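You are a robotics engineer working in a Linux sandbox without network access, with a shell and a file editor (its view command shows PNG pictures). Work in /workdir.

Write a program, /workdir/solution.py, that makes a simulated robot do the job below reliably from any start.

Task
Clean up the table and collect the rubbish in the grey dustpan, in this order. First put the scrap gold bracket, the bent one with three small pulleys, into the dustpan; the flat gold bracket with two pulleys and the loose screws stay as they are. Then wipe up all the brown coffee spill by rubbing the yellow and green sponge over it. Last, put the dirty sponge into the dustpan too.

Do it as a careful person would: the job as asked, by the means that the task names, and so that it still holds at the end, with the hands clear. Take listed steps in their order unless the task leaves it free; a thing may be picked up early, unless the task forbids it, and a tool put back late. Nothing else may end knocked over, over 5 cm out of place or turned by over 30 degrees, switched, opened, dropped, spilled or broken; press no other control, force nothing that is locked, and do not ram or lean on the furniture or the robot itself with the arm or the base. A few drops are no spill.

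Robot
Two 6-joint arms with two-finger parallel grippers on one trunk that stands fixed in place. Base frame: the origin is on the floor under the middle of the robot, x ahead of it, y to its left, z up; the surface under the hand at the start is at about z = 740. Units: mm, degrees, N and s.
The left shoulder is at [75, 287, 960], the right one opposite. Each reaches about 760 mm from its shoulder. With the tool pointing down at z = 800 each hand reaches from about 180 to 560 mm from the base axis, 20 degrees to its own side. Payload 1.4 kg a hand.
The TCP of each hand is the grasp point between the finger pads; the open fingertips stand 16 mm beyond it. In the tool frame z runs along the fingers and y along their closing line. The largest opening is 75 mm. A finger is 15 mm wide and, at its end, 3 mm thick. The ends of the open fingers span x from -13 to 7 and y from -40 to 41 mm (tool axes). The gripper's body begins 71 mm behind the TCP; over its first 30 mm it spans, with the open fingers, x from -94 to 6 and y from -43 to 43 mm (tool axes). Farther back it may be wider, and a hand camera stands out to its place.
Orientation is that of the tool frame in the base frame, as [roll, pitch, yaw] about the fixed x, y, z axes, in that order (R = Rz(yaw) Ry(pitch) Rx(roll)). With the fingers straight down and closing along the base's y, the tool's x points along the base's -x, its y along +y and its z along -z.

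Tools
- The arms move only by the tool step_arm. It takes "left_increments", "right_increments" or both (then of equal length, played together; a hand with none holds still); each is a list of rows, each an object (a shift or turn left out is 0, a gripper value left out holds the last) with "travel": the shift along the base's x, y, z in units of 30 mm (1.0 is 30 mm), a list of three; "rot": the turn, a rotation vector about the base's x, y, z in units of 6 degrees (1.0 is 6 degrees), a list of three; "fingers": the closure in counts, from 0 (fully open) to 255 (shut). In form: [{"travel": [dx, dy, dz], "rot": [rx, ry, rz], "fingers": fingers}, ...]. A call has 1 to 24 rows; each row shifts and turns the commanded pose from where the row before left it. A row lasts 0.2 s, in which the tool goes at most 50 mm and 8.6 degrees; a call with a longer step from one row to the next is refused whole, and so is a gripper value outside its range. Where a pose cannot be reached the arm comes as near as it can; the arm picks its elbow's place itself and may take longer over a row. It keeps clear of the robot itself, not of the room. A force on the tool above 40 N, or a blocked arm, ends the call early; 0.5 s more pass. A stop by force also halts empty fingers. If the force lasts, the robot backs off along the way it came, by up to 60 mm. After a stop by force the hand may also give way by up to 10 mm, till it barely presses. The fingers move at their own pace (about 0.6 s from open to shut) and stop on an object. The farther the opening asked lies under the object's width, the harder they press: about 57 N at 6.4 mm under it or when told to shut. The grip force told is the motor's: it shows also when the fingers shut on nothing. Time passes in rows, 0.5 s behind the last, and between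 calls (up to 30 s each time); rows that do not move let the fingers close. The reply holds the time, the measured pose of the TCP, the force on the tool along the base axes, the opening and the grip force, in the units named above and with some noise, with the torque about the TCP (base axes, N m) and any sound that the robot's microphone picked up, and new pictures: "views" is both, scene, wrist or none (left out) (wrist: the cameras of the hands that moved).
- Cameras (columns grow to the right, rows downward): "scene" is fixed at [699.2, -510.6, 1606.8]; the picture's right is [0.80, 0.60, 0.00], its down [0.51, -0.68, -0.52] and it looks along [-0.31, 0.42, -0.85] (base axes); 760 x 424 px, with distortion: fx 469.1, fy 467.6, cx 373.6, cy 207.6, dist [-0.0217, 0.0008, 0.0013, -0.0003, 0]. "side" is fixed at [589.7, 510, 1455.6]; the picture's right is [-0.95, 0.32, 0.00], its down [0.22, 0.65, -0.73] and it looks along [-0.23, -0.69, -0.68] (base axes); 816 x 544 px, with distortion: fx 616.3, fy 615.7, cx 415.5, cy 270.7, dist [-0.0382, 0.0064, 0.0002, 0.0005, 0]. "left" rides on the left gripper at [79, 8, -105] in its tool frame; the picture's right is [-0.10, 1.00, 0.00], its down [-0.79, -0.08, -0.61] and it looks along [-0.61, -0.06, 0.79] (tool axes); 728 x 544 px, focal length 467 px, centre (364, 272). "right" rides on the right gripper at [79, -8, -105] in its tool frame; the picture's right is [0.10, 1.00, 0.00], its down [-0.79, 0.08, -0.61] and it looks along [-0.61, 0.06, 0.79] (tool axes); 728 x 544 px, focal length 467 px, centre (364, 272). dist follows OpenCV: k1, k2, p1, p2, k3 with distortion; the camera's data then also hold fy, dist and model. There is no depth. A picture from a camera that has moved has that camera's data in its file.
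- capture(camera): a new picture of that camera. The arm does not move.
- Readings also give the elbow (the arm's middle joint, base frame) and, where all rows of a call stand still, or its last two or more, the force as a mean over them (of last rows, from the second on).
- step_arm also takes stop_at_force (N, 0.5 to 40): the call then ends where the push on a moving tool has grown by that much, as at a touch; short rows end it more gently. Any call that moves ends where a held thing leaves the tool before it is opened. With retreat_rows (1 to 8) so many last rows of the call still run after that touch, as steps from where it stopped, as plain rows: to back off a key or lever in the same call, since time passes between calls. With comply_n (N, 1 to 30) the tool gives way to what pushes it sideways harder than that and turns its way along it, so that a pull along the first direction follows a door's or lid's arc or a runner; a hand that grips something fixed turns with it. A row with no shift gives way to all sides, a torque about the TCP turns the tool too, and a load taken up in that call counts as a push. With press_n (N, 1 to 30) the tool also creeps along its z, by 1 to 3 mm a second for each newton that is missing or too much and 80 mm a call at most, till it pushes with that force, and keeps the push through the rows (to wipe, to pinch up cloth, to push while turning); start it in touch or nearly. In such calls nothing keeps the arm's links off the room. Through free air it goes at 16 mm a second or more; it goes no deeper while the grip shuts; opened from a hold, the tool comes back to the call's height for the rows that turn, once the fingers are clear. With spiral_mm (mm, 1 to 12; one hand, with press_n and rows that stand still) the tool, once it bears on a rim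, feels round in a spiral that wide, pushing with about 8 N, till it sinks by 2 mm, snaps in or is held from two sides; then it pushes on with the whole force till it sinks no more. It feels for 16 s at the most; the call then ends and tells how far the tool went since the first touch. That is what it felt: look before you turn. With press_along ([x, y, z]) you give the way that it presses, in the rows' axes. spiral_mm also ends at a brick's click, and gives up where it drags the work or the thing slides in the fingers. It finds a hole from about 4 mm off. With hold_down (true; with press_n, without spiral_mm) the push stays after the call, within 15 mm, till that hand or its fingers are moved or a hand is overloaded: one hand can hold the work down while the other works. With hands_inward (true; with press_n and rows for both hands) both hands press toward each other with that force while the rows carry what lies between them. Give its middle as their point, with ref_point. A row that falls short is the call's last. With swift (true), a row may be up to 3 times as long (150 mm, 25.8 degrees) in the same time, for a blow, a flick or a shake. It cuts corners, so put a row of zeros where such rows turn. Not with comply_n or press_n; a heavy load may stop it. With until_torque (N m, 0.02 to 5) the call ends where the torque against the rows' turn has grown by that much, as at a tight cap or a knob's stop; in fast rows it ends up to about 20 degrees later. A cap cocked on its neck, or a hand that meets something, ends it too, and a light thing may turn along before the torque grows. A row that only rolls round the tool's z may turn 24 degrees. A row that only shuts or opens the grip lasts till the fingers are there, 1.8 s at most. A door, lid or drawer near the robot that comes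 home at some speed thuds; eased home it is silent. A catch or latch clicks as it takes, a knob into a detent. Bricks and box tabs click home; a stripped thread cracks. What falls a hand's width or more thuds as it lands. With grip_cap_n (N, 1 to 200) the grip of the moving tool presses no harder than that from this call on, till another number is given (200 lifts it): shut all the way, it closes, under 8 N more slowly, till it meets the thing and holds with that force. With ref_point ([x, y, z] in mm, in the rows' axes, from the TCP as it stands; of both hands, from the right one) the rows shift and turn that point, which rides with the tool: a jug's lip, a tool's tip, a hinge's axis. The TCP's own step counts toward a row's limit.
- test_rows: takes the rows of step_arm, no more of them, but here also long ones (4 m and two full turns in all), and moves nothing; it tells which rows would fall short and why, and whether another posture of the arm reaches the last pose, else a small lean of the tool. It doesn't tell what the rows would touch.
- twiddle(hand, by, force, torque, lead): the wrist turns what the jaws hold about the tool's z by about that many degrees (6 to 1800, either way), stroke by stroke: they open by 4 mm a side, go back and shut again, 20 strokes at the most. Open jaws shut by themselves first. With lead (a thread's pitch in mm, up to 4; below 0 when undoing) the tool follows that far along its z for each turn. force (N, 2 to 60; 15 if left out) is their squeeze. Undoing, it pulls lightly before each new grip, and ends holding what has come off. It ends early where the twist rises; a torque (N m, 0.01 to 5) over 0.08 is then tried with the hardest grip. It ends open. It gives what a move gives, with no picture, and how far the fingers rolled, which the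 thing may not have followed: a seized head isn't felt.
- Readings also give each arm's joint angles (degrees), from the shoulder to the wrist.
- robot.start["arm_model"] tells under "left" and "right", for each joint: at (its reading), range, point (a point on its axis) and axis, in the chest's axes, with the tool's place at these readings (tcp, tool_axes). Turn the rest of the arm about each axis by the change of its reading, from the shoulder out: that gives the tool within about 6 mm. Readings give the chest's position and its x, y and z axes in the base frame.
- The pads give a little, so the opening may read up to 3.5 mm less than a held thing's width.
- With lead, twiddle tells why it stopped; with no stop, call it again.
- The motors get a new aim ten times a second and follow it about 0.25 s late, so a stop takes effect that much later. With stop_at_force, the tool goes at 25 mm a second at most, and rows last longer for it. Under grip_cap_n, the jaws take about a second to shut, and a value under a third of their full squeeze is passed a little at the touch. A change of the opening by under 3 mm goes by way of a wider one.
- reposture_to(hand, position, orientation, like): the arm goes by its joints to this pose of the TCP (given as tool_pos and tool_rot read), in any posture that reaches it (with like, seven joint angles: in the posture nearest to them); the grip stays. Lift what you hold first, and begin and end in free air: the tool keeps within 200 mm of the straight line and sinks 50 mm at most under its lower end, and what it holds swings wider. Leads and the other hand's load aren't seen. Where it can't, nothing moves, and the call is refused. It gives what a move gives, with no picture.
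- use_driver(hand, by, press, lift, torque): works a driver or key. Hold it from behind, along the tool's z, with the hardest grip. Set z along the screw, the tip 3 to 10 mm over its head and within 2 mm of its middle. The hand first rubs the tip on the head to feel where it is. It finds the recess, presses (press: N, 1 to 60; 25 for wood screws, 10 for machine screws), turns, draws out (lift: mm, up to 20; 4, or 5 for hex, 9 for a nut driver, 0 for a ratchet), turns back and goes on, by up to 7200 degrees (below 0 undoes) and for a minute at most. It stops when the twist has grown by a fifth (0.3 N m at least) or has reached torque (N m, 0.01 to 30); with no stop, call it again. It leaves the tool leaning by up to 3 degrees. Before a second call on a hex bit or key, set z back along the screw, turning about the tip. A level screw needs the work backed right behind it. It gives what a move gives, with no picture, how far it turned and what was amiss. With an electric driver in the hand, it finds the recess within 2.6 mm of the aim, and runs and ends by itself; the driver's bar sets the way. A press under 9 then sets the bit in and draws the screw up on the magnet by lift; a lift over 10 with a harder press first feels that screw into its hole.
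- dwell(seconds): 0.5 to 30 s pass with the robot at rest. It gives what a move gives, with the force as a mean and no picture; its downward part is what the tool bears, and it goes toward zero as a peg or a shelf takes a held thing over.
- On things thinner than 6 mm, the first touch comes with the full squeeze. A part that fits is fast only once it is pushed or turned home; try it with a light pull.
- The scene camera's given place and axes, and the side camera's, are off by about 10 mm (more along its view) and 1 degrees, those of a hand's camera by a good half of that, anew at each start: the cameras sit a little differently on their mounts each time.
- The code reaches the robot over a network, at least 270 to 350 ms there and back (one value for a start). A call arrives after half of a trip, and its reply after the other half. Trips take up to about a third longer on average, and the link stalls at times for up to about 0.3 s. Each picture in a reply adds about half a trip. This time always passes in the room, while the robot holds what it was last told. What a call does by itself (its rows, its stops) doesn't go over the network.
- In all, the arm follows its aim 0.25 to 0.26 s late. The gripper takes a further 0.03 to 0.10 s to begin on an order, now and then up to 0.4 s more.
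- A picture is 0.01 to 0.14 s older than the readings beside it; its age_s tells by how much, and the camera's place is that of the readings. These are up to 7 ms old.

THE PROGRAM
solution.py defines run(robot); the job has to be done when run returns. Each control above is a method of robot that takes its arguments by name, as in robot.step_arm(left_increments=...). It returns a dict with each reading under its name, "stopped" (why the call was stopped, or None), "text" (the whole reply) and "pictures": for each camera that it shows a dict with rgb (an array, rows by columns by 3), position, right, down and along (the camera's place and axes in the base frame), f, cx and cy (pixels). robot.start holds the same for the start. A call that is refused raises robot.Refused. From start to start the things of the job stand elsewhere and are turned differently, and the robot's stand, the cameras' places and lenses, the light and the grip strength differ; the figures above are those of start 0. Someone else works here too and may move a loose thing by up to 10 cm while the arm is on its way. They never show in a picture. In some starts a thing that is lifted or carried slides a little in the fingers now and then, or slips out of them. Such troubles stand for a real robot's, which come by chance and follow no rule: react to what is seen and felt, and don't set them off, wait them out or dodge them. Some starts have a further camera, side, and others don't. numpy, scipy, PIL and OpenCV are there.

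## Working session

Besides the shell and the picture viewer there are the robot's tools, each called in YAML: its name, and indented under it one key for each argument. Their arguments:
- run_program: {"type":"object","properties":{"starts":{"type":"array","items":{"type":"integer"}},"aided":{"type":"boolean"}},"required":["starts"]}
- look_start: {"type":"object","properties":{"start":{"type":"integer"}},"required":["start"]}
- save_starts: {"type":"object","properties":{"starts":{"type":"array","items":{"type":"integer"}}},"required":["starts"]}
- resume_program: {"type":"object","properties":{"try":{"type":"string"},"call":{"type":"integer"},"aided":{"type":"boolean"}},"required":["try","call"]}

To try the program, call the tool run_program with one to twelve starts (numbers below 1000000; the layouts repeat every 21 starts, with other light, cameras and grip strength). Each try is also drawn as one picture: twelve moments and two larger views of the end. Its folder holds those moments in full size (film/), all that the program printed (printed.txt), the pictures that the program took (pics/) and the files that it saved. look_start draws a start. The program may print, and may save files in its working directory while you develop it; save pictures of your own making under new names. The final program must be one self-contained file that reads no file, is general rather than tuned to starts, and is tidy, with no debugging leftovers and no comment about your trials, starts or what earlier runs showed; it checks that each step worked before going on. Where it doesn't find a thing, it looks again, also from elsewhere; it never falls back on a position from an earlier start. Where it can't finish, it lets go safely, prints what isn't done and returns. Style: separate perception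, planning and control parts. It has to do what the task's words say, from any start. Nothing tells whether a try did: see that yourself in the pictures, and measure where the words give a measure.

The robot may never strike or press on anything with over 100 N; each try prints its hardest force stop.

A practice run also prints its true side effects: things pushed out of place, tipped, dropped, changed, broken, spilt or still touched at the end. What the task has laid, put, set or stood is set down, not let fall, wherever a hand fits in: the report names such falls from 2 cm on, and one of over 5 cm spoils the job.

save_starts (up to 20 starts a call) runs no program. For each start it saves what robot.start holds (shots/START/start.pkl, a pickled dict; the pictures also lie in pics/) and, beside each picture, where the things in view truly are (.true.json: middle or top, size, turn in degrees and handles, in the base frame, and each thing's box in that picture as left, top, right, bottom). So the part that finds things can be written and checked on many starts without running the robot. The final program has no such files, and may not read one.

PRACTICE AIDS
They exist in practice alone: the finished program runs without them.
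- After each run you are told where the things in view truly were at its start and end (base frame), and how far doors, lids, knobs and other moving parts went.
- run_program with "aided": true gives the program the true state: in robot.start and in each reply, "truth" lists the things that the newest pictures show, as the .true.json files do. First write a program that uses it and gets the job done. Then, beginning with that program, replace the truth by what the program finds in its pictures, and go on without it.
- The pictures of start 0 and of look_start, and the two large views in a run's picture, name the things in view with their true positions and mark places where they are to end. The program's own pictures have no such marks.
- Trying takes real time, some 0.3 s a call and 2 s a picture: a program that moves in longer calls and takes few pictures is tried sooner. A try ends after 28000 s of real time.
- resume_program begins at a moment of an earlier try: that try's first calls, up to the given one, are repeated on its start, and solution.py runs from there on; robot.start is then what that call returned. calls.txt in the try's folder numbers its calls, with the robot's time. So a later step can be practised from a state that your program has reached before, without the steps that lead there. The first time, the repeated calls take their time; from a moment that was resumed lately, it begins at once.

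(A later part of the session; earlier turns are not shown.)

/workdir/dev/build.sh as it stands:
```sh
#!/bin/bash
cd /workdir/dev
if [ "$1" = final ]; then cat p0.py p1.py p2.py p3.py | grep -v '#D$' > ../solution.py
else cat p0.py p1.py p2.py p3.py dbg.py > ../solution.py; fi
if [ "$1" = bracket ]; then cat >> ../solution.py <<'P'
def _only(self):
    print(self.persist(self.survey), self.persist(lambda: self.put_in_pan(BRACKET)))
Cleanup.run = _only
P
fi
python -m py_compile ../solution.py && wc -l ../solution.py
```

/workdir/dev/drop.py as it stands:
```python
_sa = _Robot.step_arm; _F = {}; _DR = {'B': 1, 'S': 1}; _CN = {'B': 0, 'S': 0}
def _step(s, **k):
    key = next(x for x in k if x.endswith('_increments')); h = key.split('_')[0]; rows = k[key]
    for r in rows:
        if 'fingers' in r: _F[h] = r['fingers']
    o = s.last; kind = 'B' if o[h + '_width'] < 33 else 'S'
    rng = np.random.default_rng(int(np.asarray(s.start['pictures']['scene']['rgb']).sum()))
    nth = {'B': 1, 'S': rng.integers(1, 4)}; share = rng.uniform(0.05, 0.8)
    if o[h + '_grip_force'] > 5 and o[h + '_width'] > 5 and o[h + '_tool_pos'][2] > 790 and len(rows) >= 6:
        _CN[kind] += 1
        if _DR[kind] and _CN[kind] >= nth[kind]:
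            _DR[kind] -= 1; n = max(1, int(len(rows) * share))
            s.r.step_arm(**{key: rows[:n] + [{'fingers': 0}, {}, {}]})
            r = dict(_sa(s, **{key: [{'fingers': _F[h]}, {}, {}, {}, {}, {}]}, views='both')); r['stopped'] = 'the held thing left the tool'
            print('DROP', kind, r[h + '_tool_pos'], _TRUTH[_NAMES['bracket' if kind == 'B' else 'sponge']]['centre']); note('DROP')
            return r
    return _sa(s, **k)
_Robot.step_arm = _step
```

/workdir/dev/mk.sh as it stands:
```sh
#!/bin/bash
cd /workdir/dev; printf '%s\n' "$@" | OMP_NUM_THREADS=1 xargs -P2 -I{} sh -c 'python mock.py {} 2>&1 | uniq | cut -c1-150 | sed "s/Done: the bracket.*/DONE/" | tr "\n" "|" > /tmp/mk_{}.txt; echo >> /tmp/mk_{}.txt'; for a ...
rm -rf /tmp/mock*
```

```bash
cd /workdir/dev; cat p2.py
```

```text
# --------------------------------------------------------------------------------------------------
# Planning
# --------------------------------------------------------------------------------------------------

def pads_on_middle(thing, poses, _opening):
    """Moves poses, without lifting them, to grip a thing's middle; gives them with their costs."""
    poses = poses.shifted((thing.centre - poses.position - poses.rotation @ PAD_MIDDLE) * LEVEL)
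    return poses.shifted(poses.centring_shift(thing.centre)), 200 * poses.rotation[:, 2, 1] ** 2


def pads_on_tube(bracket, poses, opening):
    """Moves poses to grip as much of the bracket's tube as they can clear of its pulleys."""
    tube, _, *others = bracket.parts()
    end, outward = tube[4:].mean(axis=0), heading(bracket.yaw)
    rise = poses.tip_rise(opening - TUBE_WIDTH)
    poses = poses.shifted((end - poses.position) * LEVEL - rise)
    for _ in range(5):
        fouling = poses.pad_depth(np.vstack(others)).max(axis=1) + PULLEY_CLEARANCE
        poses = poses.shifted(np.outer(fouling, outward))
        poses = poses.shifted(poses.centring_shift(end))
    unit = combinations(np.linspace(0, 1, 20), [0, 1], np.linspace(0, 1, 10))
    walls = tube[0] + unit @ (tube[[4, 2, 1]] - tube[0])
    held = np.mean(poses.pad_depth(walls - PULLEY_CLEARANCE * outward) > 0, axis=1)
    return poses.shifted(rise), 0.2 / (held + 0.02) ** 3


@dataclass(frozen=True)
class Grip:
    """A family of ways to set the fingers round a thing."""

    place_pads: Callable
    skews: range      # angles between the thing's length and the finger pads
    slants: range     # slopes of the closing line
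    pitches: range    # leans of the fingers about the closing line
    opening: float    # of the fingers before they close
    tolerance: float  # of their place along the pads
    cost: float = 0.0


@dataclass(frozen=True)
class Kind:
    """How one kind of thing is recognised, gripped and laid in the dustpan."""

    name: str
    find: Callable
    least_width: float  # of its outline
    tip_height: float   # of the fingertips over the table while they grip
    squeeze: float      # the opening asked while it is held, as a share of its width
    pan_places: tuple   # offsets from the dustpan's middle line
    grips: tuple
    may_cling: bool = False


BRACKET = Kind(
    "bracket", find_brackets, BENT_WIDTH, tip_height=0.0, squeeze=0.0, pan_places=(-56, 56),
    grips=(Grip(pads_on_tube, range(1), range(-35, 36, 7), range(-12, 43, 6),
                opening=40.0, tolerance=3.5),
           Grip(pads_on_middle, range(-36, 37, 12), range(-16, 17, 8), range(-10, 46, 5),
                opening=56.0, tolerance=6.0, cost=6.0),
           Grip(pads_on_middle, range(-90, 90, 10), range(-16, 17, 8), range(0, 49, 12),
                opening=FULL_OPENING, tolerance=6.0, cost=45.0)),
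    may_cling=True)
SPONGE = Kind(
    "sponge", find_sponges, 0.0, tip_height=7.0, squeeze=0.56, pan_places=(-40, -20, 0, 20, 40),
    grips=(Grip(pads_on_middle, range(1), range(-8, 9, 4), range(-6, 31, 6),
                opening=FULL_OPENING, tolerance=10.0),))


class Reach:
    """The postures of one arm: azimuth, then pitch, swing and roll of the wrist."""

    def __init__(self, base):
        self.base = base

    @staticmethod
    def rotation(azimuth, pitch=0.0, swing=0.0, roll=0.0):
        angles = np.stack(np.broadcast_arrays(azimuth, -pitch, swing, roll), axis=-1)
        return turn("ZYX", angles[..., :3]) @ turn("XYZ", angles[..., 1:] * UP) @ FINGERS_DOWN

    def azimuth(self, point):
        return bearing(point - self.base)

    def posture(self, pose):
        azimuth = self.azimuth(pose.position + pose.rotation @ WRIST)
        frame = self.rotation(azimuth) @ FINGERS_DOWN
        wrist = np.swapaxes(frame, -1, -2) @ pose.rotation @ FINGERS_DOWN
        pitch, swing, roll = Rotation.from_matrix(wrist).as_euler("YXZ", degrees=True).T
        return np.array([azimuth, -pitch, swing, roll])

    def slack(self, pose):
        """About how many mm are left before the arm is stretched or a joint is at its stop."""
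        azimuth, pitch, swing, roll = self.posture(pose)
        wrist = pose.position + pose.rotation @ WRIST
        out = apart(wrist, self.base) - SHOULDER_OFFSET - WRIST_LINK * np.sin(np.radians(pitch))
        up = wrist[..., 2] - self.base[2] + WRIST_LINK * np.cos(np.radians(pitch))
        span = np.hypot(out, up)
        cosine = (span ** 2 + FOREARM ** 2 - UPPER_ARM ** 2) / (2 * span * FOREARM)
        forearm = np.degrees(np.arctan2(up, out) - np.arccos(np.clip(cosine, -1, 1)))
        angles = [69 - np.abs(azimuth), 87 - np.abs(76.2 + forearm - pitch), 75 - np.abs(swing),
                  116 - np.abs(roll)]
        return np.min([510 - span, out - 120, 3 * np.min(angles, axis=0)], axis=0)

    def strain(self, *poses):
        """The cost of working at these poses; infinite where one is out of reach."""
        slack = np.min([self.slack(pose) for pose in poses], axis=0)
        return np.where(slack < 2, np.inf, np.maximum(30 - slack, 0) ** 2 / 25)

    def drawn_in(self, pose):
        """The pose, moved toward the shoulder if it is out of reach."""
        inward = -heading(self.posture(pose)[0])
        options = (pose.shifted(distance * inward) for distance in range(0, 100, 4))
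        return next((option for option in options if self.slack(option) > 0), pose)


class Terrain:
    """How high the things on the bench reach, with sloping margins round them."""

    def __init__(self, pan, clutter, things=(), with_handle=True):
        points = BENCH.points()
        walls = pan.heights(points, with_handle) if pan else np.full(BENCH.shape, PAN_HANDLE_TOP)
        loose = clutter & ~grown(walls > 0, 3)
        self.solids = walls + CLUTTER_HEIGHT * grown(opened(loose, 6), 2) * (walls == 0)
        heights = walls + CLUTTER_HEIGHT * loose
        for thing in things:
            heights = np.maximum(heights, thing.size[2] * (thing.inside(points) > 0))
        heights = cv2.dilate(np.float32(heights), disc(1))
        for step in range(10):
            neighbours = disc(1) if step % 2 else np.ones((3, 3), np.uint8)
            heights = np.maximum(heights, cv2.dilate(heights, neighbours) - 2 * BENCH.cell)
        self.heights, self.clutter = heights, points[clutter]

    def snag(self, thing):
        """The direction from a thing's middle to what lies against it; it fades with the gap."""
        gaps = -thing.inside(self.clutter)
        near = self.clutter[gaps < SNAG_GAP]
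        if len(near) < 7:
            return np.zeros(3)
        return heading(bearing(near.mean(axis=0) - thing.centre)) * (1 - gaps.min() / SNAG_GAP)

    def depth(self, pose, body, least=0.0):
        """How deep points of the tool dip into the terrain, which is taken as at least so high."""
        points = pose.to_base(body)
        heights = np.maximum(BENCH.sample(self.heights, points), least)
        return np.max(TABLE_Z + heights - points[..., 2], axis=-1)

    def blocks(self, pose, opening):
        """Whether a wall or something bulky stands where the fingers would close."""
        swept = [finger_points(width, side) for width in np.arange(opening, 0, -5)
                 for side in (-1, 1)]
        points = pose.to_base(np.vstack(swept))
        heights = BENCH.sample(self.solids, points)
        return np.max(TABLE_Z + heights - points[..., 2], axis=-1) > 10


@dataclass
class Grasp:
    """A pose of the hand round a thing that rests on the bench."""

    kind: Kind
    grip: Grip
    thing: Thing
    pose: Pose
    cost: float = 0.0

    @property
    def squeezed(self):
        return self.kind.squeeze * self.thing.size[1]

    def load(self):
        return self.pose.to_tool(self.thing.points(5))

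    def poses_for(self, centres, yaws):
        """The hand's poses when the thing is stood at these places with these directions."""
        turns = turn("XYZ", np.multiply.outer(yaws - self.thing.yaw, UP))
        shifts = (centres - self.thing.centre) * LEVEL
        return self.pose.turned(turns, self.thing.centre).shifted(shifts)

    def moved(self, centre, yaw, cost=0.0):
        thing = replace(self.thing, centre=at_height(centre, self.thing.centre[2]), yaw=yaw)
        return replace(self, thing=thing, pose=self.poses_for(centre, yaw), cost=cost)


def visiting_strain(reach, pose):
    """The cost of coming down to a pose, touching the bench there and leaving again."""
    return reach.strain(pose.shifted(-15 * UP), pose.shifted(25 * UP), pose.drawn_back(70))


def plan_grasps(reach, kind, thing, terrain, failures=()):
    """The grasps that an arm can reach, from the cheapest on; those like a failed one cost more."""
    line_of_sight = np.outer(np.linspace(0.3, 0.9, 7), CAMERA)
    grasps = []
    for grip in kind.grips:
        offset, flip, slant, pitch = combinations(grip.skews, [0, 180], grip.slants, grip.pitches).T
        angles = np.column_stack([thing.yaw + offset + flip, slant, -pitch])
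        poses = Pose(np.zeros_like(angles), turn("ZXY", angles) @ FINGERS_DOWN)
        body = hand_points(grip.opening)
        poses.position[:, 2] = TABLE_Z + kind.tip_height - poses.to_base(body)[..., 2].min(axis=1)
        poses, costs = grip.place_pads(thing, poses, grip.opening)
        costs += grip.cost + 0.008 * (pitch - 6) ** 2 + 0.015 * slant ** 2 + 0.25 * np.abs(offset)
        costs += np.maximum(terrain.depth(poses, body) + kind.tip_height, 0)
        costs += 0.3 * np.maximum(terrain.depth(poses, line_of_sight), 0)
        costs += visiting_strain(reach, poses) + 100 * terrain.blocks(poses, grip.opening)
        # The end that is not held swings as the fingers close, and would drag a cord along.
        costs -= 0.9 * (poses.position - thing.centre) @ terrain.snag(thing)
        for failed in failures:
            alike = np.linalg.norm(poses.rotation - failed.pose.rotation, axis=(1, 2)) < 0.3
            costs += (failed.grip == grip) * (3.0 + 4.0 * alike)
        grasps += [Grasp(kind, grip, thing, poses[index], costs[index])
                   for index in np.flatnonzero(np.isfinite(costs))]
    return sorted(grasps, key=lambda grasp: grasp.cost)


def plan_set_downs(reach, grasp, places, terrain):
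    """The ways to stand a held thing at one of the places, from the cheapest on."""
    index, yaws = combinations(range(len(places)), range(-180, 180, 15)).T
    centres = places[np.int32(index)]
    poses = grasp.poses_for(centres, grasp.thing.yaw + yaws)
    body = np.vstack([hand_points(grasp.grip.opening), grasp.load()])
    costs = visiting_strain(reach, poses) + 0.01 * np.abs(reach.posture(poses)[3])
    strays = [(0 * UP, 1.0)] + [(14 * heading(yaw), 0.3) for yaw in range(0, 360, 90)]
    for stray, weight in strays:
        costs += weight * np.maximum(terrain.depth(poses.shifted(stray), body) - PAN_FLOOR, 0)
    return [grasp.moved(centres[index], grasp.thing.yaw + yaws[index], costs[index])
            for index in np.argsort(costs)[:60] if np.isfinite(costs[index])]


def pan_places(pan, kind):
    return pan.to_base(combinations([38, 28, 46], kind.pan_places, [0]))


def free_places(terrain, near):
    """The roomiest places on the bench round a place, on the robot's side of it."""
    places = near + combinations(range(-90, 1, 30), range(-150, 151, 25), [0])
    room = np.array([radius * heading(yaw) for radius in (25, 55) for yaw in range(0, 360, 20)])
    crowding = BENCH.sample(terrain.heights, places[:, None] + room).max(axis=1)
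    return places[np.argsort(crowding + 0.05 * apart(places, near))[:8]]


def kept_off(places, body, obstacle, side, gap):
    """The places, moved to one side as far as a body round them needs to clear an obstacle."""
    limit = np.max(obstacle @ side) + gap - np.min(body @ side)
    return places + np.multiply.outer(np.maximum(limit - places @ side, 0), side)


def plan_zigzags(grasp, yaw, spill, pan, gap):
    """For each side of the dustpan's handle: a hub, a place to come down at, and the stroke ends.

    The sponge fits under the handle, but it cannot be lowered or lifted there.
    """
    axes = turn("Z", yaw)
    low, high = np.min(spill.dirt @ axes, axis=0), np.max(spill.dirt @ axes, axis=0)
    span = np.maximum((high - low - grasp.thing.size) / 2 + WIPE_OVERLAP, [12, 25, 0])
    zigzag = ((low + high) / 2 + combinations([-1, 0, 1], [-1, 1], [0]) * span) @ axes.T
    pose, handle = grasp.poses_for(np.zeros(3), yaw), pan.parts()[1]
    hand = pose.to_base(hand_points(grasp.squeezed))
    hand = hand[hand[:, 2] < TABLE_Z + PAN_HANDLE_TOP + 12]
    loaded = np.vstack([hand, pose.to_base(grasp.load())])
    # Brushed from the side the handle swings a little; pushed on its end it would shift the pan.
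    for side, way_in in ((0, 0), (180, 180), (90, 180), (270, 180)):
        places = kept_off(np.vstack([spill.centre, zigzag]), hand, handle, heading(pan.yaw + side),
                          max(gap, 4) if side == way_in else gap)
        if apart(places[0], spill.centre) < SPONGE_SIZE[0]:
            entry = kept_off(places[0], loaded, handle, heading(pan.yaw + way_in), 30)
            yield np.insert(places, 1, entry, axis=0)


@dataclass
class Wipe:
    entry: Pose
    stroke_ends: Pose
    cost: float


def plan_wipe(reach, grasp, yaw, zigzag, dirt, ground):
    """Draws a zigzag in toward its hub until it is in reach and clear of what lies on the bench."""
    hub, ends = zigzag[0], zigzag[1:]
    options = hub + np.multiply.outer(np.linspace(0, 1, 9), ends - hub)
    poses = grasp.poses_for(options.reshape(-1, 3), np.full(options.size // 3, yaw))
    strains = reach.strain(poses.shifted(-WIPE_DEPTH * UP)).reshape(options.shape[:2])
    depths = np.maximum(ground.depth(poses, hand_points(grasp.squeezed)),
                        ground.depth(poses, grasp.load()) - 1).reshape(strains.shape)
    free = np.logical_and.accumulate(np.isfinite(strains) & (depths <= 0))
    if not free[-1, 0]:
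        return None
    chosen = free.sum(axis=0) - 1, np.arange(len(ends))
    overlap = np.max([Thing(end, yaw, grasp.thing.size).inside(dirt)
                      for end in options[chosen][1:]], axis=0)
    missed = np.clip(WIPE_OVERLAP - overlap, 0, 2 * WIPE_OVERLAP)
    poses = grasp.poses_for(options[chosen], np.full(len(ends), yaw))
    roll = np.abs(reach.posture(poses)[3]).mean()
    cost = missed.max() + 5 * missed.mean() + strains[chosen].max() + 0.02 * roll
    return Wipe(poses[0], poses[1:], cost)


def plan_wipes(reach, grasp, spill, pan, gap, ground):
    """Zigzags that carry the sponge out over what is left of a spill, from the cheapest on."""
    yaws = grasp.thing.yaw + np.arange(-180, 180, 15)
    slacks = reach.slack(grasp.poses_for(spill.centre, yaws))
    wipes = [plan_wipe(reach, grasp, yaw, zigzag, spill.dirt, ground)
             for yaw in yaws[slacks > -20] for zigzag in plan_zigzags(grasp, yaw, spill, pan, gap)]
    return sorted(filter(None, wipes), key=lambda wipe: wipe.cost)


def choose_grasp(grasps, plan_uses):
    """The grasp that is cheapest together with the best use that can be made of it."""
    best = None
    for grasp in grasps[:40]:
        if best is not None and grasp.cost > best.cost - 1:
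            break
        for use in plan_uses(grasp)[:1]:
            if best is None or grasp.cost + use.cost < best.cost:
                best = replace(grasp, cost=grasp.cost + use.cost)
    return best


def plan_look(reach, mount, target, distance, aside=0.0, rolls=(0,)):
    """The steepest pose from which the hand's camera sees a place beyond the fingertips."""
    sight = turn("Y", -22 + 14 * abs(aside)) @ UP + [0, aside, 0]
    pitch, roll, farther = combinations(range(-20, 56, 5), rolls, [0, 40, 80, 140, 220, 320]).T
    rotations = reach.rotation(reach.azimuth(target), pitch, -15 * np.sin(np.radians(roll)), roll)
    offsets = mount + np.outer(distance + farther, sight)
    poses = Pose(target - np.einsum("nij,nj->ni", rotations, offsets), rotations)
    slopes = np.degrees(np.arccos(-(rotations @ sight)[:, 2] / np.linalg.norm(sight)))
    too_low = poses.position[:, 2] < TABLE_Z + 90
    costs = slopes + 0.15 * (farther + np.abs(roll)) + 10 * np.maximum(10 - reach.slack(poses), 0)
    return poses[np.argmin(costs + 500 * too_low)]


def plan_rest(reach):
    position = reach.base + [230, 0.1 * reach.base[1], 20]
    return Pose(position, reach.rotation(reach.azimuth(position)))


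def plan_travel(reach, start, goal, body, terrain):
    """Poses along the straight way to a goal, raised where the terrain requires it."""
    first, last = reach.posture(start), reach.posture(goal)
    count = 2 + int(max(apart(start.position, goal.position) / 20, np.abs(last - first).max() / 7))
    poses = Pose(np.linspace(start.position, goal.position, count),
                 reach.rotation(*np.linspace(first, last, count).T))
    lifts = np.maximum(terrain.depth(poses, body, CLUTTER_HEIGHT) + TRAVEL_CLEARANCE, 0)
    poses = poses.shifted(np.outer(maximum_filter1d(lifts, 5), UP))
    return [reach.drawn_in(poses[index]) for index in range(count)]


def plan_rows(start, poses, stride):
    """Cuts a way into poses that lie no more than one row apart."""
    steps = []
    for pose in poses:
        shift, rotation = start.way_to(pose)
        count = 1 + int(max(np.linalg.norm(shift) / stride, np.linalg.norm(rotation) / 8))
        steps += [Pose(start.position + share * shift, turn_by(share * rotation) @ start.rotation)
                  for share in np.arange(1, count + 1) / count]
        start = pose
    return steps
```

```bash
cd /workdir/dev; sed -n 1,330p p3.py
```

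```text
# --------------------------------------------------------------------------------------------------
# Control
# --------------------------------------------------------------------------------------------------

class Trouble(Exception):
    """A step went wrong in a way that another attempt may mend."""


# A fit that breaks down on a poor picture is a setback like any other.
SETBACKS = (Trouble, ArithmeticError, ValueError, cv2.error)


class Arm:
    """One arm's readings, the pose that it was last told, and its simple moves."""

    def __init__(self, robot, side):
        self.robot, self.side, self.reply = robot, side, robot.start
        joints = robot.start["arm_model"][side]["point"]
        self.shoulder = at_height(joints[0], joints[1][2]) + robot.start["chest position"]
        self.command = self.reading
        self.eye = HandEye(self._shot(), self.shoulder)
        self.grasp = None

    def read(self, name):
        return np.asarray(self.reply[f"{self.side}_{name}"], float)

    @property
    def reach(self):
        return Reach(self.shoulder + self.eye.shift)

    @property
    def reading(self):
        return Pose(self.read("tool_pos"), turn("xyz", self.read("tool_rot")))

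    @property
    def pose(self):
        return self.eye.corrected(self.reading)

    @property
    def aim(self):
        return self.eye.corrected(self.command)

    @property
    def opening(self):
        return float(self.read("width"))

    def feels_load(self):
        return self.opening > 3 and self.read("grip_force") > 2.5

    def sees_load(self):
        view = self.look()
        between = self.pose.to_base(combinations([-25, 35], [-15, 15], [0, 25]))
        share = np.mean((view.gold() | view.green())[view.silhouette(between) > 0])
        check(self.grasp.kind.name, None, f"held {share:.2f} w {self.opening}", view, self)  #D
        return share > 0.05 and self.read("grip_force") > 2.5

    def parts(self):
        """Convex parts that enclose the arm and its hand."""
        frame = self.reach.rotation(*self.reach.posture(self.pose)[:2])
        wrist = self.pose.to_base(WRIST) + WRIST_MOTORS @ frame.T
        links = ([self.reach.base, self.read("elbow")], [self.read("elbow"), wrist[0]], wrist)
        cube = combinations(*[[-45, 45]] * 3) @ frame.T
        return ([self.pose.to_base(part) for part in hand_parts(self.opening)]
                + [np.vstack([joint + cube for joint in link]) for link in links])

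    def _shot(self):
        pictures = self.reply.get("pictures") or self.robot.capture(camera=self.side)["pictures"]
        return Shot(pictures[self.side], self.reading, self.opening)

    def _settle(self):
        """Makes the pose that is read the commanded one, after a call that fell short."""
        self.command = self.reading
        with suppress(self.robot.Refused):
            self.reply = self.robot.reposture_to(
                hand=self.side, position=self.read("tool_pos").tolist(),
                orientation=self.read("tool_rot").tolist(), like=self.read("joint angles").tolist())

    def _send(self, rows, **options):
        """Plays rows and tells whether all of them were carried out."""
        try:
            self.reply = self.robot.step_arm(**{f"{self.side}_increments": rows}, **options)
            stopped = self.reply["stopped"]
        except self.robot.Refused as refusal:
            stopped = str(refusal)
        trace(self, rows, options)  #D
        if not stopped and "out of reach" not in self.reply["text"]:
            return True
        self._settle()
        # The robot reports a loss also when a thing merely settles between the fingers.
        if stopped and ("left the tool" not in stopped or self.grasp and not self.feels_load()):
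            raise Trouble(f"the {self.side} arm was stopped: {stopped}")
        return False

    def follow(self, poses, stride=35.0, opening=None):
        """Goes through the poses and tells whether it got to the last."""
        fingers = {} if opening is None else {"fingers": closure(opening)}
        steps = plan_rows(self.command, [self.eye.as_read(pose) for pose in poses], stride)
        for first in range(0, len(steps), ROWS_PER_CALL):
            rows = []
            for step in steps[first:first + ROWS_PER_CALL]:
                shift, rotation = self.command.way_to(step)
                rows.append({"travel": (shift / 30).tolist(), "rot": (rotation / 6).tolist(),
                             **fingers})
                self.command = step
            if not self._send(rows):
                return False
        return True

    def nudge(self, shift, stride=12.0):
        return self.follow([self.aim.shifted(shift)], stride)

    def set_fingers(self, opening):
        for _ in range(3):
            if self._send([{"fingers": closure(opening)}, {}, {}, {}], grip_cap_n=GRIP_FORCE):
                break

    def pinch(self, opening):
        """Closes the fingers gently from that opening, with their lower tip on the bench."""
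        sink = -self.pose.tip_rise(PINCH_STEP)
        rows = [{"travel": (sink / 30).tolist(), "fingers": closure(width)}
                for width in np.arange(opening, 0, -PINCH_STEP)]
        self.command = self.command.shifted(len(rows) * sink)
        self._send(rows, grip_cap_n=PINCH_FORCE)

    def shoot(self):
        self._send([{}], views="wrist")
        return self._shot()

    def look(self):
        return self.eye.view(self.shoot())

    def travel(self, goal, terrain, opening=FULL_OPENING):
        """Goes to a pose, or to as near over it as is safe, and arrives there from above."""
        if self.grasp:
            body, opening = np.vstack([hand_points(self.opening), self.grasp.load()]), None
        else:
            body = hand_points(max(self.opening, opening))
        for _ in range(3):
            if self.follow(plan_travel(self.reach, self.aim, goal, body, terrain), opening=opening):
                break
        if apart(self.pose.position, goal.position) > 30:
            raise Trouble(f"the {self.side} arm did not get where it was sent")

    def lower(self, goal, direction):
        """Feels down a line through the goal till the hand rests; gives its height over it."""
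        slope, lost = direction / -direction[2], 0.0
        height = self.pose.position[2] - goal.position[2]
        for _ in range(30):
            step = np.clip(height / 5, 6, 15)
            astray = goal.position - height * slope - self.pose.position
            slanting = np.clip(height - PLUMB_STRETCH, 0, step)
            onward = (slanting * slope + 0.7 * astray * (slanting > 0)) * LEVEL
            if not self.nudge(onward - step * UP, stride=8.0) and not self.grasp:
                raise Trouble(f"the {self.side} arm is at the end of its reach")
            before, height = height, self.pose.position[2] - goal.position[2]
            lost = lost + step - (before - height) if before - height < step / 2 else 0.0
            lag = self.pose.position[2] - self.aim.position[2]
            if lost > 7 and lag > np.interp(height, [8, 20], [11, 26]):
                self.nudge((lost - 3) * UP)
                return height
            if height < -25:
                break
        raise Trouble(f"the {self.side} hand did not meet the bench")

    def rise(self, height):
        """Lifts the hand by a little, however much the joints stick."""
        z = self.pose.position[2] + height
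        self.nudge((z - self.aim.position[2]) * UP)
        for _ in range(6):
            missing = z - self.pose.position[2]
            if missing < 1.5:
                break
            self.nudge(max(missing, 4.0) * UP)

    def withdraw(self):
        """Backs the open hand out along its fingers, or lifts what it holds straight up."""
        for _ in range(3):
            missing = TABLE_Z + LIFT_HEIGHT - self.pose.position[2]
            if missing < 5:
                break
            lag = max(self.pose.position[2] - self.aim.position[2], 0)
            freed = self.aim.shifted((lag + 8) * UP)
            way = [freed.shifted(rise * UP) if self.grasp else freed.drawn_back(rise)
                   for rise in np.linspace(0, missing, 4)]
            if self.follow([self.reach.drawn_in(pose) for pose in way], stride=14.0):
                break

    def shake_off(self):
        """Lifts the open hand a little, and shakes it for as long as a thing clings to a finger."""
        before, space = self.look(), self.pose.to_base(combinations([-40, 50], [-50, 50], [0, 35]))
        self.rise(10.0)
        axis = self.reading.rotation[:, 2]
        rows = [{"rot": (axis * angle / 6).tolist()} for angle in (12, *[-24, 24] * 9, -12, 0)]
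        for _ in range(30):
            after = self.look()
            if not rides_along(before, after, space):
                return
            self._send(rows, swift=True)
            before = after

    def let_go(self):
        grasp, self.grasp = self.grasp, None
        self.set_fingers(grasp.grip.opening)
        if grasp.kind.may_cling:
            self.shake_off()
        self.withdraw()


def closure(opening):
    return int(round(255 * np.clip(1 - opening / FULL_OPENING, 0, 1)))


class Cleanup:
    """The job, step by step, with what is known of the bench."""

    def __init__(self, robot):
        self.robot = robot
        self.arms = [Arm(robot, side) for side in ("left", "right")]
        self.camera_shifts = {name: np.zeros(3) for name in ("side", "scene")
                              if name in robot.start["pictures"]}
        self.clutter = np.zeros(BENCH.shape, bool)
        self.pan = None
        self.spill = None
        self.things = {}
        self.failed_grasps = []
        self.wiping_passes = 0

    # ---- Looking and getting about

    def other(self, arm):
        return self.arms[1 - self.arms.index(arm)]

    def arm_near(self, place):
        return min(self.arms, key=lambda arm: apart(arm.reach.base, place))

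    def terrain(self, without=None, with_handle=True, avoided=False):
        things = [thing for kind, thing in self.things.items() if kind is not without]
        return Terrain(self.pan, self.clutter | avoided, things, with_handle)

    def rest(self, arm):
        pose = plan_rest(arm.reach)
        if np.linalg.norm(arm.pose.position - pose.position) > 30:
            arm.travel(pose, self.terrain())

    def send(self, arm, pose, opening=FULL_OPENING):
        if not self.other(arm).grasp:
            self.rest(self.other(arm))
        arm.travel(pose, self.terrain(), opening)

    def shoot(self, arm, place, distance, aside=0.0, rolls=(0,)):
        self.send(arm, plan_look(arm.reach, arm.eye.mount, place, distance, aside, rolls))
        return arm.shoot()

    def look_at(self, arm, place, distance=250.0):
        return arm.eye.view(self.shoot(arm, place, distance, rolls=(0, -45, 45, -80, 80)))

    def fixed_view(self, name):
        picture = self.robot.capture(camera=name)["pictures"][name]
        view = View(picture, self.camera_shifts[name] + picture["position"], picture_axes(picture))
        view.hide([part for arm in self.arms for part in arm.parts()], 2)
        return view

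    def fixed_views(self):
        return map(self.fixed_view, self.camera_shifts)

    def clear_views(self):
        """The fixed cameras' views with both arms out of the way."""
        for arm in self.arms:
            self.rest(arm)
        return list(self.fixed_views())

    def searching_views(self):
        """Ever more laborious looks: by the fixed cameras, then by the hands from many places."""
        yield from self.fixed_views()
        yield from self.clear_views()
        for arm in self.arms[::-1]:
            for x, share in ((420, 0.1), (420, 1.0), (600, 1.2), (620, 0.3)):
                if not arm.grasp:
                    yield self.look_at(arm, np.array([x, share * arm.reach.base[1], TABLE_Z]), 420)

    def search(self, find):
        return (found for view in self.searching_views() for found in find(view))

    def recognise(self, kind, view, lenience=0.0):
        return [thing for thing in kind.find(view) if thing.size[1] > kind.least_width - lenience]

    def map_clutter(self, view, thing):
        parts = [*self.pan.parts(margin=15), widened(self.spill.outline, 20),
                 replace(thing, size=np.add(thing.size, [6, 4, 0])).points()]
        clutter, seen = find_clutter(view, parts)
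        near = seen & (apart(BENCH.xy, view.origin) < 1.7 * (view.origin[2] - TABLE_Z))
        self.clutter[near] = clutter[near]

    def note_pan(self, views):
        """Takes the dustpan's place from these views; what lies in it goes along."""
        for pan in find_dustpans(*views):
            before, self.pan = self.pan, pan
            for thing in self.things.values():
                if before.holds(thing.centre):
                    thing.centre = self.pan.to_base(before.to_own(thing.centre))
        check("pan", self.pan)  #D

    def pan_is_in_place(self):
        """Tells whether the dustpan is seen where it stood; if not, it is looked for anew."""
        if any(PanMatcher(view).confirms(self.pan) for view in self.fixed_views()):
            return True
        print("PAN DOUBT"); note("PAN DOUBT")  #D
        self.note_pan(self.clear_views())
        return False

    def align_fixed_cameras(self):
        """Makes them agree on the spill's place; one that does not see it is used no more."""
        centres = [follow_spill(view, self.spill) for view in self.clear_views()]
        shifts = {name: self.camera_shifts[name] + self.spill.centre - centre
                  for name, centre in zip(self.camera_shifts, centres) if centre is not None}
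        self.camera_shifts = shifts or self.camera_shifts

    def survey(self):
        """Finds the dustpan and the spill, and makes all the cameras agree on the spill's place."""
        self.pan = next(self.search(find_dustpans), None)
        self.spill = self.spill or next(self.search(find_spills), None)
        if self.pan is None or self.spill is None:
            raise Trouble(f"the {'dustpan' if self.spill else 'spill'} was not found")
        for arm in self.arms:
            looks = ((370, 0.3), (370, -0.3), (290, 0.0), (220, 0.0))
            shots = [self.shoot(arm, self.spill.centre, *look) for look in looks]
            arm.eye.seat_camera(shots)
            if not arm.eye.level(shots, self.spill):
                self.spill = None
                raise Trouble(f"the {arm.side} hand's camera did not see the spill")
```

```bash
cd /workdir/dev; sed -n 330,640p p3.py
```

```text
                raise Trouble(f"the {arm.side} hand's camera did not see the spill")
            self.spill = complete_spill(arm.eye.view(shots[-1]), self.spill)
        self.align_fixed_cameras()
        self.note_pan(self.clear_views())

    # ---- Picking up and setting down

    def best_grasp(self, arm, kind, thing, plan_uses):
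        grasps = plan_grasps(arm.reach, kind, thing, self.terrain(without=kind), self.failed_grasps)
        return choose_grasp(grasps, lambda grasp: plan_uses(arm, grasp))

    def examine(self, arm, kind, place, lenience=0.0):
        """Looks closely at a thing and at what lies round it."""
        for _ in range(3):
            view = self.look_at(arm, place)
            thing = nearest(self.recognise(kind, view, lenience), place)
            if thing is None:
                return None
            if thing.whole and apart(thing.centre, place) < 45:
                break
            place = thing.centre
        self.map_clutter(view, thing)
        self.things[kind] = thing
        check(kind.name, thing, "examine", view)  #D
        return thing

    def locate(self, kind, arm=None):
        """Finds a thing and measures it with the given hand's camera, or with the nearer hand's."""
        for rough in self.search(lambda view: self.recognise(kind, view, lenience=3.0)):
            check(kind.name, rough, "rough")  #D
            looker = arm or self.arm_near(rough.centre)
            thing = self.examine(looker, kind, rough.centre)
            if thing:
                return looker, thing
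        raise Trouble(f"the {kind.name} was not found")

    def resight(self, arm, grasp, doubt):
        """Moves a grasp to where its thing now appears, given the doubt in the hand's height."""
        view, last = arm.look(), grasp.thing
        if not self.pan.holds(last.centre):
            view.hide(self.pan.parts_before(last.centre, view.origin), 2)
            if view.share_in_sight(last) < 0.45:
                check(grasp.kind.name, last, "blind", view)  #D
                return grasp
        seen = nearest(grasp.kind.find(view, last), last.centre)
        check(grasp.kind.name, seen, "servo", view)  #D
        offset = seen.centre - last.centre if seen else np.full(3, np.inf)
        twist = skew(seen.yaw, last.yaw) if seen else 0.0
        if np.linalg.norm(offset) > 30 or abs(offset[2]) > 6 * doubt or abs(twist) > 15:
            raise Trouble(f"the {grasp.kind.name} is no longer where it was seen")
        # Its apparent size tells its distance, which is weighed against the hand's height.
        ray = (seen.centre - view.origin) / np.linalg.norm(seen.centre - view.origin)
        offset -= ray * offset[2] * ray[2] / (ray[2] ** 2 + (doubt / RANGE_DOUBT) ** 2)
        arm.eye.sag += offset[2]
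        note("offset", offset, twist)  #D
        return grasp.moved(last.centre + offset, last.yaw + twist)

    def straddle(self, arm, grasp):
        """Sets the open fingertips on the bench on both sides of a thing; gives the thing."""
        kind, hover = grasp.kind, grasp.thing.size[2] + HOVER_CLEARANCE
        self.send(arm, grasp.pose.drawn_back(hover + 22), grasp.grip.opening)
        lead = np.zeros(3)
        for attempt in range(4):
            arm.follow([grasp.pose.drawn_back(hover)], stride=12.0)
            grasp = self.resight(arm, grasp, doubt=7.0)
            touching = grasp.pose.drawn_back(-kind.tip_height).shifted(lead)
            height = arm.lower(touching, touching.rotation[:, 2])
            note("touch", height, arm.eye.sag)  #D
            if height + arm.eye.sag > 17:
                raise Trouble(f"the fingers met something on their way down to the {kind.name}")
            arm.eye.sag += height
            grasp = self.resight(arm, grasp, doubt=1.2)
            miss = (grasp.pose.position - arm.pose.position) * LEVEL
            note("miss", miss @ turn("Z", grasp.thing.yaw))  #D
            along = miss - arm.pose.centring_shift(arm.pose.position + miss)
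            if np.linalg.norm(along) < grasp.grip.tolerance + attempt / 2:
                return grasp.thing
            lead = lead + miss / 2
            arm.withdraw()
        raise Trouble(f"the fingers could not be set beside the {kind.name}")

    def pick_up(self, arm, grasp):
        show_grasp(self, arm, grasp)  #D
        kind, thing = grasp.kind, self.straddle(arm, grasp)
        if kind.tip_height:
            arm.rise(kind.tip_height)
        else:
            arm.pinch(grasp.grip.opening)
        arm.set_fingers(grasp.squeezed)
        centre = thing.centre - arm.pose.centring_shift(thing.centre)
        arm.grasp = replace(grasp, pose=arm.pose, thing=replace(thing, centre=centre))
        if not arm.feels_load():
            arm.let_go()
            raise Trouble(f"the fingers missed the {kind.name}")
        self.things.pop(kind, None)
        arm.withdraw()
        self.check_load(arm)

    def check_load(self, arm):
        if not arm.sees_load():
            name = arm.grasp.kind.name
            if arm.feels_load():
                self.put_back(arm)
            else:
                arm.let_go()
            raise Trouble(f"the {name} is not in the hand")

    def carry(self, arm, plan_uses):
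        """Brings the held thing over the best place for it."""
        spots = plan_uses(arm, arm.grasp)
        if not spots:
            self.put_back(arm)
            raise Trouble("no free place is within reach")
        show_grasp(self, arm, spots[0])  #D
        self.send(arm, spots[0].pose)
        self.check_load(arm)
        return spots[0]

    def set_down(self, arm, spot):
        height = arm.lower(spot.pose, -UP)
        note("set down", height)  #D
        if height > 25:
            raise Trouble(f"the {spot.kind.name} met something on its way down")
        self.things[spot.kind] = spot.thing
        arm.rise(3.0)
        arm.let_go()

    def put_back(self, arm):
        self.send(arm, arm.grasp.pose)
        self.set_down(arm, arm.grasp)

    # ---- What can be done with a grasp

    def spots_in_pan(self, arm, grasp):
        places = pan_places(self.pan, grasp.kind)
        return plan_set_downs(arm.reach, grasp, places, self.terrain(without=grasp.kind))

    def spots_to_pass_on(self, arm, grasp):
        """Free, dry places between the arms, where the other hand can take the thing."""
        terrain = self.terrain(without=grasp.kind)
        wet = BENCH.filled(self.spill.outline) & (len(self.spill.dirt) > 0)
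        places = free_places(self.terrain(without=grasp.kind, avoided=wet), self.spill.centre)
        taker = self.other(arm)
        spots = [replace(spot, cost=spot.cost + taking.cost)
                 for spot in plan_set_downs(arm.reach, grasp, places, terrain)
                 for taking in plan_grasps(taker.reach, spot.kind, spot.thing, terrain)[:1]]
        return sorted(spots, key=lambda spot: spot.cost)

    def spots_aside(self, arm, grasp):
        """Places that leave the other hand room to look at the spill."""
        place = self.spill.centre + [0, np.copysign(240, arm.shoulder[1]), 0]
        return plan_set_downs(arm.reach, grasp, place[None], self.terrain())

    def wipes(self, arm, grasp):
        gap = HANDLE_GAPS[min(self.wiping_passes, len(HANDLE_GAPS) - 1)]
        ground = self.terrain(without=SPONGE, with_handle=False)
        return plan_wipes(arm.reach, grasp, self.spill, self.pan, gap, ground)

    def take(self, kind, plan_uses):
        """Gets a thing into a hand that can make that use of it, passing it on if need be."""
        holder = next((arm for arm in self.arms if arm.grasp), None)
        for _ in range(3):
            if holder and plan_uses(holder, holder.grasp):
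                return holder
            if holder:
                self.set_down(holder, self.carry(holder, self.spots_to_pass_on))
            looker, thing = self.locate(kind, holder and self.other(holder))
            self.pan_is_in_place()
            for uses in (plan_uses, self.spots_to_pass_on):
                options = [(arm, self.best_grasp(arm, kind, thing, uses)) for arm in self.arms]
                options = [(arm, grasp) for arm, grasp in options if grasp]
                if options:
                    break
            else:
                raise Trouble(f"the {kind.name} is out of reach")
            holder, grasp = min(options, key=lambda pair: pair[1].cost)
            if holder is not looker:
                thing = self.examine(holder, kind, thing.centre) or thing
                grasp = self.best_grasp(holder, kind, thing, uses) or grasp
            try:
                self.pick_up(holder, grasp)
            except Trouble:
                self.failed_grasps.append(grasp)
                raise
        raise Trouble(f"no way was found to hold the {kind.name}")

    # ---- The steps of the job

    def lies_in_pan(self, kind):
        self.pan_is_in_place()
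        place = self.things[kind].centre
        thing = self.examine(self.arm_near(place), kind, place, lenience=5.0)
        return thing is not None and self.pan.holds(thing.centre)

    def put_in_pan(self, kind):
        arm = self.take(kind, self.spots_in_pan)
        spot = self.carry(arm, self.spots_in_pan)
        if not self.pan_is_in_place():
            spot = self.carry(arm, self.spots_in_pan)
        self.set_down(arm, spot)
        if not self.lies_in_pan(kind):
            raise Trouble(f"the {kind.name} is not seen in the dustpan")

    def rub(self, arm, wipe, rounds=3):
        """Rubs through the stroke ends, aiming beyond each by what the hand fell short of it."""
        self.send(arm, wipe.entry)
        self.check_load(arm)
        height = arm.lower(wipe.entry, -UP)
        note("rub touch", height)  #D
        if abs(height) > 14:
            self.put_back(arm)
            raise Trouble("the sponge has shifted in the fingers")
        ends, press = wipe.stroke_ends, (height - WIPE_DEPTH) * UP
        leads = np.tile(press, (len(ends.position), 1))
        try:
            for index in list(range(len(leads))) * rounds:
                arm.follow([ends[index].shifted(leads[index])], stride=20.0)
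                leads[index] += 0.9 * (ends[index].position - arm.pose.position) * LEVEL
                leads[index, :2] = leads[index, :2].clip(-28, 28)
                note("stroke", index, arm.pose.position - ends[index].position)  #D
        finally:
            arm.follow([wipe.entry.shifted(height * UP)], stride=20.0)
        arm.withdraw()

    def stains(self, arm):
        """What a hand's camera still finds of the spill, from more sides if some is hidden."""
        found = []
        for aside in (0.0, 0.35, -0.35):
            view = arm.eye.view(self.shoot(arm, self.spill.centre, 260, aside))
            view.hide(self.pan.parts(margin=4) + self.other(arm).parts(), 2)
            stains, in_sight = find_stains(view, self.spill)
            show_stains(view, self.spill, stains, in_sight)  #D
            found.append(stains[::1 + len(stains) // 300])
            if in_sight > 0.97:
                break
        return np.vstack(found)

    def wipe(self):
        arm = self.take(SPONGE, self.wipes)
        wipe = self.wipes(arm, arm.grasp)[0]
        note("wipe", wipe.cost, "entry", wipe.entry.position, wipe.stroke_ends.position[:, :2].ravel(), arm.reach.posture(wipe.entry))  #D
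        self.rub(arm, wipe)
        self.wiping_passes += 1
        self.carry(arm, self.spots_aside)
        self.pan_is_in_place()
        self.spill.dirt = self.stains(self.other(arm))
        if len(self.spill.dirt):
            stained = BENCH.filled(flat_hull(self.spill.dirt))
            self.clutter &= ~grown(stained, 6 * self.wiping_passes)
            raise Trouble("some coffee is left on the table")

    def recover(self):
        """Frees the hands after trouble; what is still held stays held."""
        for arm in self.arms:
            if arm.grasp and not arm.feels_load():
                lifted = arm.pose.position[2] > arm.grasp.pose.position[2] + 15
                if not (lifted and arm.sees_load()):
                    arm.let_go()
            arm.withdraw()
            if not arm.grasp:
                arm.eye.sag = 0.0

    def persist(self, step):
        """Tries a step until it works; gives the last trouble if it never does."""
        trouble = None
        for _ in range(ATTEMPTS):
            try:
                if trouble:
                    self.recover()
                step()
                return None
            except SETBACKS as setback:
                trouble = setback
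                if not isinstance(setback, Trouble): traceback.print_exc()  #D
                print("TROUBLE", trouble); note("TROUBLE", trouble)  #D
        return trouble

    def clear_hands(self):
        for arm in self.arms:
            if arm.grasp:
                self.put_back(arm)
            self.rest(arm)

    def run(self):
        steps = [("survey the bench", self.survey),
                 ("put the bent bracket into the dustpan", lambda: self.put_in_pan(BRACKET)),
                 ("wipe up the coffee", self.wipe),
                 ("put the sponge into the dustpan", lambda: self.put_in_pan(SPONGE))]
        for index, (_, step) in enumerate(steps):
            trouble = self.persist(step)
            if trouble:
                print(f"Not done: {'; '.join(name for name, _ in steps[index:])} ({trouble}).")
                break
        else:
            print("Done: the bracket and the sponge lie in the dustpan and the coffee is wiped up.")
        final_look(self)  #D
        trouble = self.persist(self.clear_hands)
        if trouble:
            print(f"Not done: clear the hands ({trouble}).")


def run(robot):
    Cleanup(robot).run()
```

```bash
cd /workdir/dev; ./build.sh; ./mk.sh 1 2:slipB,moveS; cat drop.py >> ../solution.py
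```

```text
1873 ../solution.py
== 1|DONE|  calls 209 dirt 0 {'B': ([ 42., -71.]), 'S': ([44., 19.])} fall {'B': 5, 'S': 5} panhits 0 unused set() 22s|
== 2:slipB,moveS|TROUBLE the right arm was stopped: the held thing left the tool|TROUBLE the bracket is not in the hand|  shake|TROUBLE the sponge is no longer where it was seen|DONE|  calls 334 dirt 0 {'B': ([ 43., -62.]), 'S': ([47., 21.])} fall {'B': 5, 'S': 5} panhits 0 unused set() 33s|
```

run_program:
  starts: [20002,20005]
  aided: true

```text
start 20002: the program ran to its end; ended at 474 s after 284 calls; force stops 0; side effects: none; picture: runs/054_start20002/film.png
truly, at the start (base frame, mm): three pulley bracket middle [643.0, -216.0, 753.0], turned 153.0 degrees; dustpan middle [426.0, -273.0, 772.0], turned 91.0 degrees; sponge middle [466.0, 157.0, 756.0]; dial cord pulley middle [649.0, -210.0, 756.0], turned to -0.0 degrees (shut 0.0, open 360.0); dial cord pulley middle [662.0, -227.0, 744.0], turned to 0.0 degrees (shut 0.0, open 360.0); snapped dial cord middle [647.0, -96.0, 751.0]; split washer middle [629.0, -66.0, 740.0], turned -28.0 degrees; sorting tray middle [628.0, -385.0, 750.0], turned -90.0 degrees; 8 mm pan head screw middle [606.0, 3.0, 746.0], turned 52.0 degrees; 13 mm flat washer middle [623.0, -21.0, 740.0], turned -39.0 degrees; dial cord pulley middle [620.0, 72.0, 749.0], turned to -0.0 degrees (shut 0.0, open 360.0); dial cord spring middle [664.0, -77.0, 742.0], turned -19.0 degrees
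truly, at the end (base frame, mm): three pulley bracket middle [366.0, -230.0, 757.0], turned 153.0 degrees; dustpan middle [426.0, -273.0, 772.0], turned 91.0 degrees; sponge middle [468.0, -226.0, 760.0]; dial cord pulley middle [372.0, -224.0, 760.0], turned to -37.6 degrees (shut 0.0, open 360.0); dial cord pulley middle [384.0, -241.0, 748.0], turned to 71.3 degrees (shut 0.0, open 360.0); parts scale tare button middle [414.0, 595.0, 759.0], slid to -0.0 (shut 0.0, open 2.0); cross screwdriver middle [605.0, 310.0, 755.0], turned -82.0 degrees; sorting tray middle [628.0, -385.0, 750.0], turned -90.0 degrees; parts scale middle [500.0, 650.0, 749.0], turned -90.0 degrees
truly, parts that move: dial cord pulley turns from 0 (shut) to 360 (open) degrees: -0 at the start, -0 to -0 on the way, -0 at the end; dial cord pulley turns from 0 (shut) to 360 (open) degrees: 0 at the start, 0 to 0 on the way, 0 at the end; dial cord pulley turns from 0 (shut) to 360 (open) degrees: -0 at the start, -0 to -0 on the way, -0 at the end; dial cord pulley turns from 0 (shut) to 360 (open) degrees: -0 at the start, -0 to -0 on the way, -0 at the end; dial cord pulley turns from 0 (shut) to 360 (open) degrees: -0 at the start, -0 to -0 on the way, -0 at the end; parts scale tare button slides from 0 (shut) to 2 (open) mm: -0 at the start, -0 to -0 on the way, -0 at the end; dial cord pulley turns from 0 (shut) to 360 (open) degrees: -0 at the start, -0 to -0 on the way, -0 at the end; dial cord pulley turns from 0 (shut) to 360 (open) degrees: -48.2 at the start, -48.2 to -48.2 on the way, -48.2 at the end
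DROP B [620.5, -220.9, 807.6] [590.0, -194.0, 753.0]
TROUBLE the right arm was stopped: the held thing left the tool
DROP S [461.0, 145.4, 824.3] [458.0, 141.0, 756.0]
TROUBLE the left arm was stopped: the held thing left the tool
Done: the bracket and the sponge lie in the dustpan and the coffee is wiped up.

start 20005: the program ran to its end; ended at 149 s after 84 calls; force stops 0; side effects: dust sponge was laid on the spill, not wiped over it; three pulley bracket was let fall 5 cm into its place; picture: runs/054_start20005/film.png
truly, at the start (base frame, mm): three pulley bracket middle [604.0, -140.0, 753.0], turned 94.0 degrees; dustpan middle [445.0, -232.0, 772.0], turned -90.0 degrees; sponge middle [428.0, 301.0, 756.0]; 8 mm pan head screw middle [606.0, 53.0, 746.0], turned 52.0 degrees; dial cord pulley middle [620.0, 122.0, 749.0], turned to -0.0 degrees (shut 0.0, open 360.0); 12.2 mm crowned washer middle [607.0, 52.0, 743.0], turned -19.0 degrees; 7 mm pan head screw middle [604.0, 36.0, 742.0], turned 114.0 degrees; two pulley bracket middle [630.0, 110.0, 746.0], turned -90.0 degrees; dial pointer carriage middle [638.0, 79.0, 747.0], turned -86.0 degrees; 13 mm flat washer middle [623.0, 29.0, 740.0], turned -39.0 degrees; dial cord pulley middle [650.0, 101.0, 749.0], turned to -0.0 degrees (shut 0.0, open 360.0); 7 mm pan head screw middle [627.0, -5.0, 742.0], turned 147.0 degrees; 7 mm pan head screw middle [635.0, 12.0, 742.0], turned 1.0 degrees; split washer middle [629.0, -16.0, 740.0], turned -28.0 degrees; 12.8 mm crowned washer middle [661.0, 48.0, 740.0], turned -73.0 degrees
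truly, at the end (base frame, mm): three pulley bracket middle [746.0, -121.0, 754.0], turned 128.0 degrees; dustpan middle [445.0, -232.0, 772.0], turned -90.0 degrees; sponge middle [428.0, 301.0, 756.0]; cross screwdriver middle [605.0, 360.0, 755.0], turned -82.0 degrees; sorting tray middle [628.0, -335.0, 750.0], turned -90.0 degrees
truly, parts that move: dial cord pulley turns from 0 (shut) to 360 (open) degrees: -0 at the start, -0 to -0 on the way, -0 at the end; dial cord pulley turns from 0 (shut) to 360 (open) degrees: -0 at the start, -0 to -0 on the way, -0 at the end; dial cord pulley turns from 0 (shut) to 360 (open) degrees: 0 at the start, 0 to 0 on the way, 0 at the end; dial cord pulley turns from 0 (shut) to 360 (open) degrees: -0 at the start, -0 to -0 on the way, -0 at the end; dial cord pulley turns from 0 (shut) to 360 (open) degrees: -0 at the start, -0 to 103.7 on the way, 103.7 at the end; dial cord pulley turns from 0 (shut) to 360 (open) degrees: -0 at the start, -0 to -0 on the way, -0 at the end; dial cord pulley turns from 0 (shut) to 360 (open) degrees: -1 at the start, -1 to -1 on the way, -1 at the end; dial cord pulley turns from 0 (shut) to 360 (open) degrees: 0.1 at the start, 0.1 to 0.1 on the way, 0.1 at the end
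DROP B [596.7, -119.4, 852.4] [746.0, -121.0, 754.0]
TROUBLE the right arm was stopped: the held thing left the tool
TROUBLE the bracket is out of reach
TROUBLE the bracket is out of reach
TROUBLE the bracket is out of reach
TROUBLE the bracket is out of reach
TROUBLE the bracket is out of reach
Not done: put the bent bracket into the dustpan; wipe up the coffee; put the sponge into the dustpan (the bracket is out of reach).
FINAL STAINS 5749
```

```bash
cd /workdir/dev; ./build.sh; ./mk.sh 3:slipS 4:slipW,movePan 5:slipP,noside 6:moveB,panNear 7:film 8:nosponge 9:slipQ; tail -3 ../solution.py
```

```text
1873 ../solution.py
== 3:slipS|TROUBLE the right arm was stopped: the held thing left the tool|DONE|  calls 252 dirt 0 {'B': ([46., 58.]), 'S': ([ 46., -40.])} fall {'B': 5, 'S': 5} panhits 0 unused set() 55s|
== 4:slipW,movePan|PAN DOUBT|TROUBLE the left arm was stopped: the held thing left the tool|DONE|  calls 272 dirt 0 {'B': ([41., 69.]), 'S': ([ 47., -19.])} fall {'B': 5, 'S': 5} panhits 0 unused set() 45s|
== 5:slipP,noside|PAN DOUBT|TROUBLE the right arm was stopped: the held thing left the tool|DONE|  calls 229 dirt 0 {'B': ([ 45., -71.]), 'S': ([44., 20.])} fall {'B': 5, 'S': 5} panhits 26 unused {'noside'} 41s|
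== 6:moveB,panNear|TROUBLE the bracket is no longer where it was seen|  shake|TROUBLE some coffee is left on the table|DONE|  calls 452 dirt 0 {'B': ([ 42., -57.]), 'S': ([ 38., -39.])} fall {'B': 5, 'S': 5} panhits 188 unused set() 44s|
== 7:film|  shake|TROUBLE some coffee is left on the table|DONE|  calls 307 dirt 0 {'B': ([ 47., -68.]), 'S': ([44., 19.])} fall {'B': 5, 'S': 5} panhits 0 unused set() 36s|
== 8:nosponge|TROUBLE the sponge was not found|Not done: wipe up the coffee; put the sponge into the dustpan (the sponge was not found).|FINAL STAINS 5468|  calls 245 dirt 1135 {'B': ([44., 58.]), 'S': ([-1732.,   -13.])} fall {'B': 5} panhits 0 unused {'nosponge'} 22s|
== 9:slipQ|TROUBLE the right arm was stopped: the held thing left the tool|TROUBLE the bracket is not in the hand|DONE|  calls 239 dirt 0 {'B': ([ 44., -60.]), 'S': ([44., 39.])} fall {'B': 5, 'S': 5} panhits 3 unused set() 27s|
        _TR.flush()
        for _, o in _LOG: o['pictures'] = {n: dict(c, rgb=cv2.imencode('.png', np.asarray(c['rgb']))[1]) for n, c in o['pictures'].items()}
        pickle.dump(_LOG, open('log.pkl', 'wb'))
```

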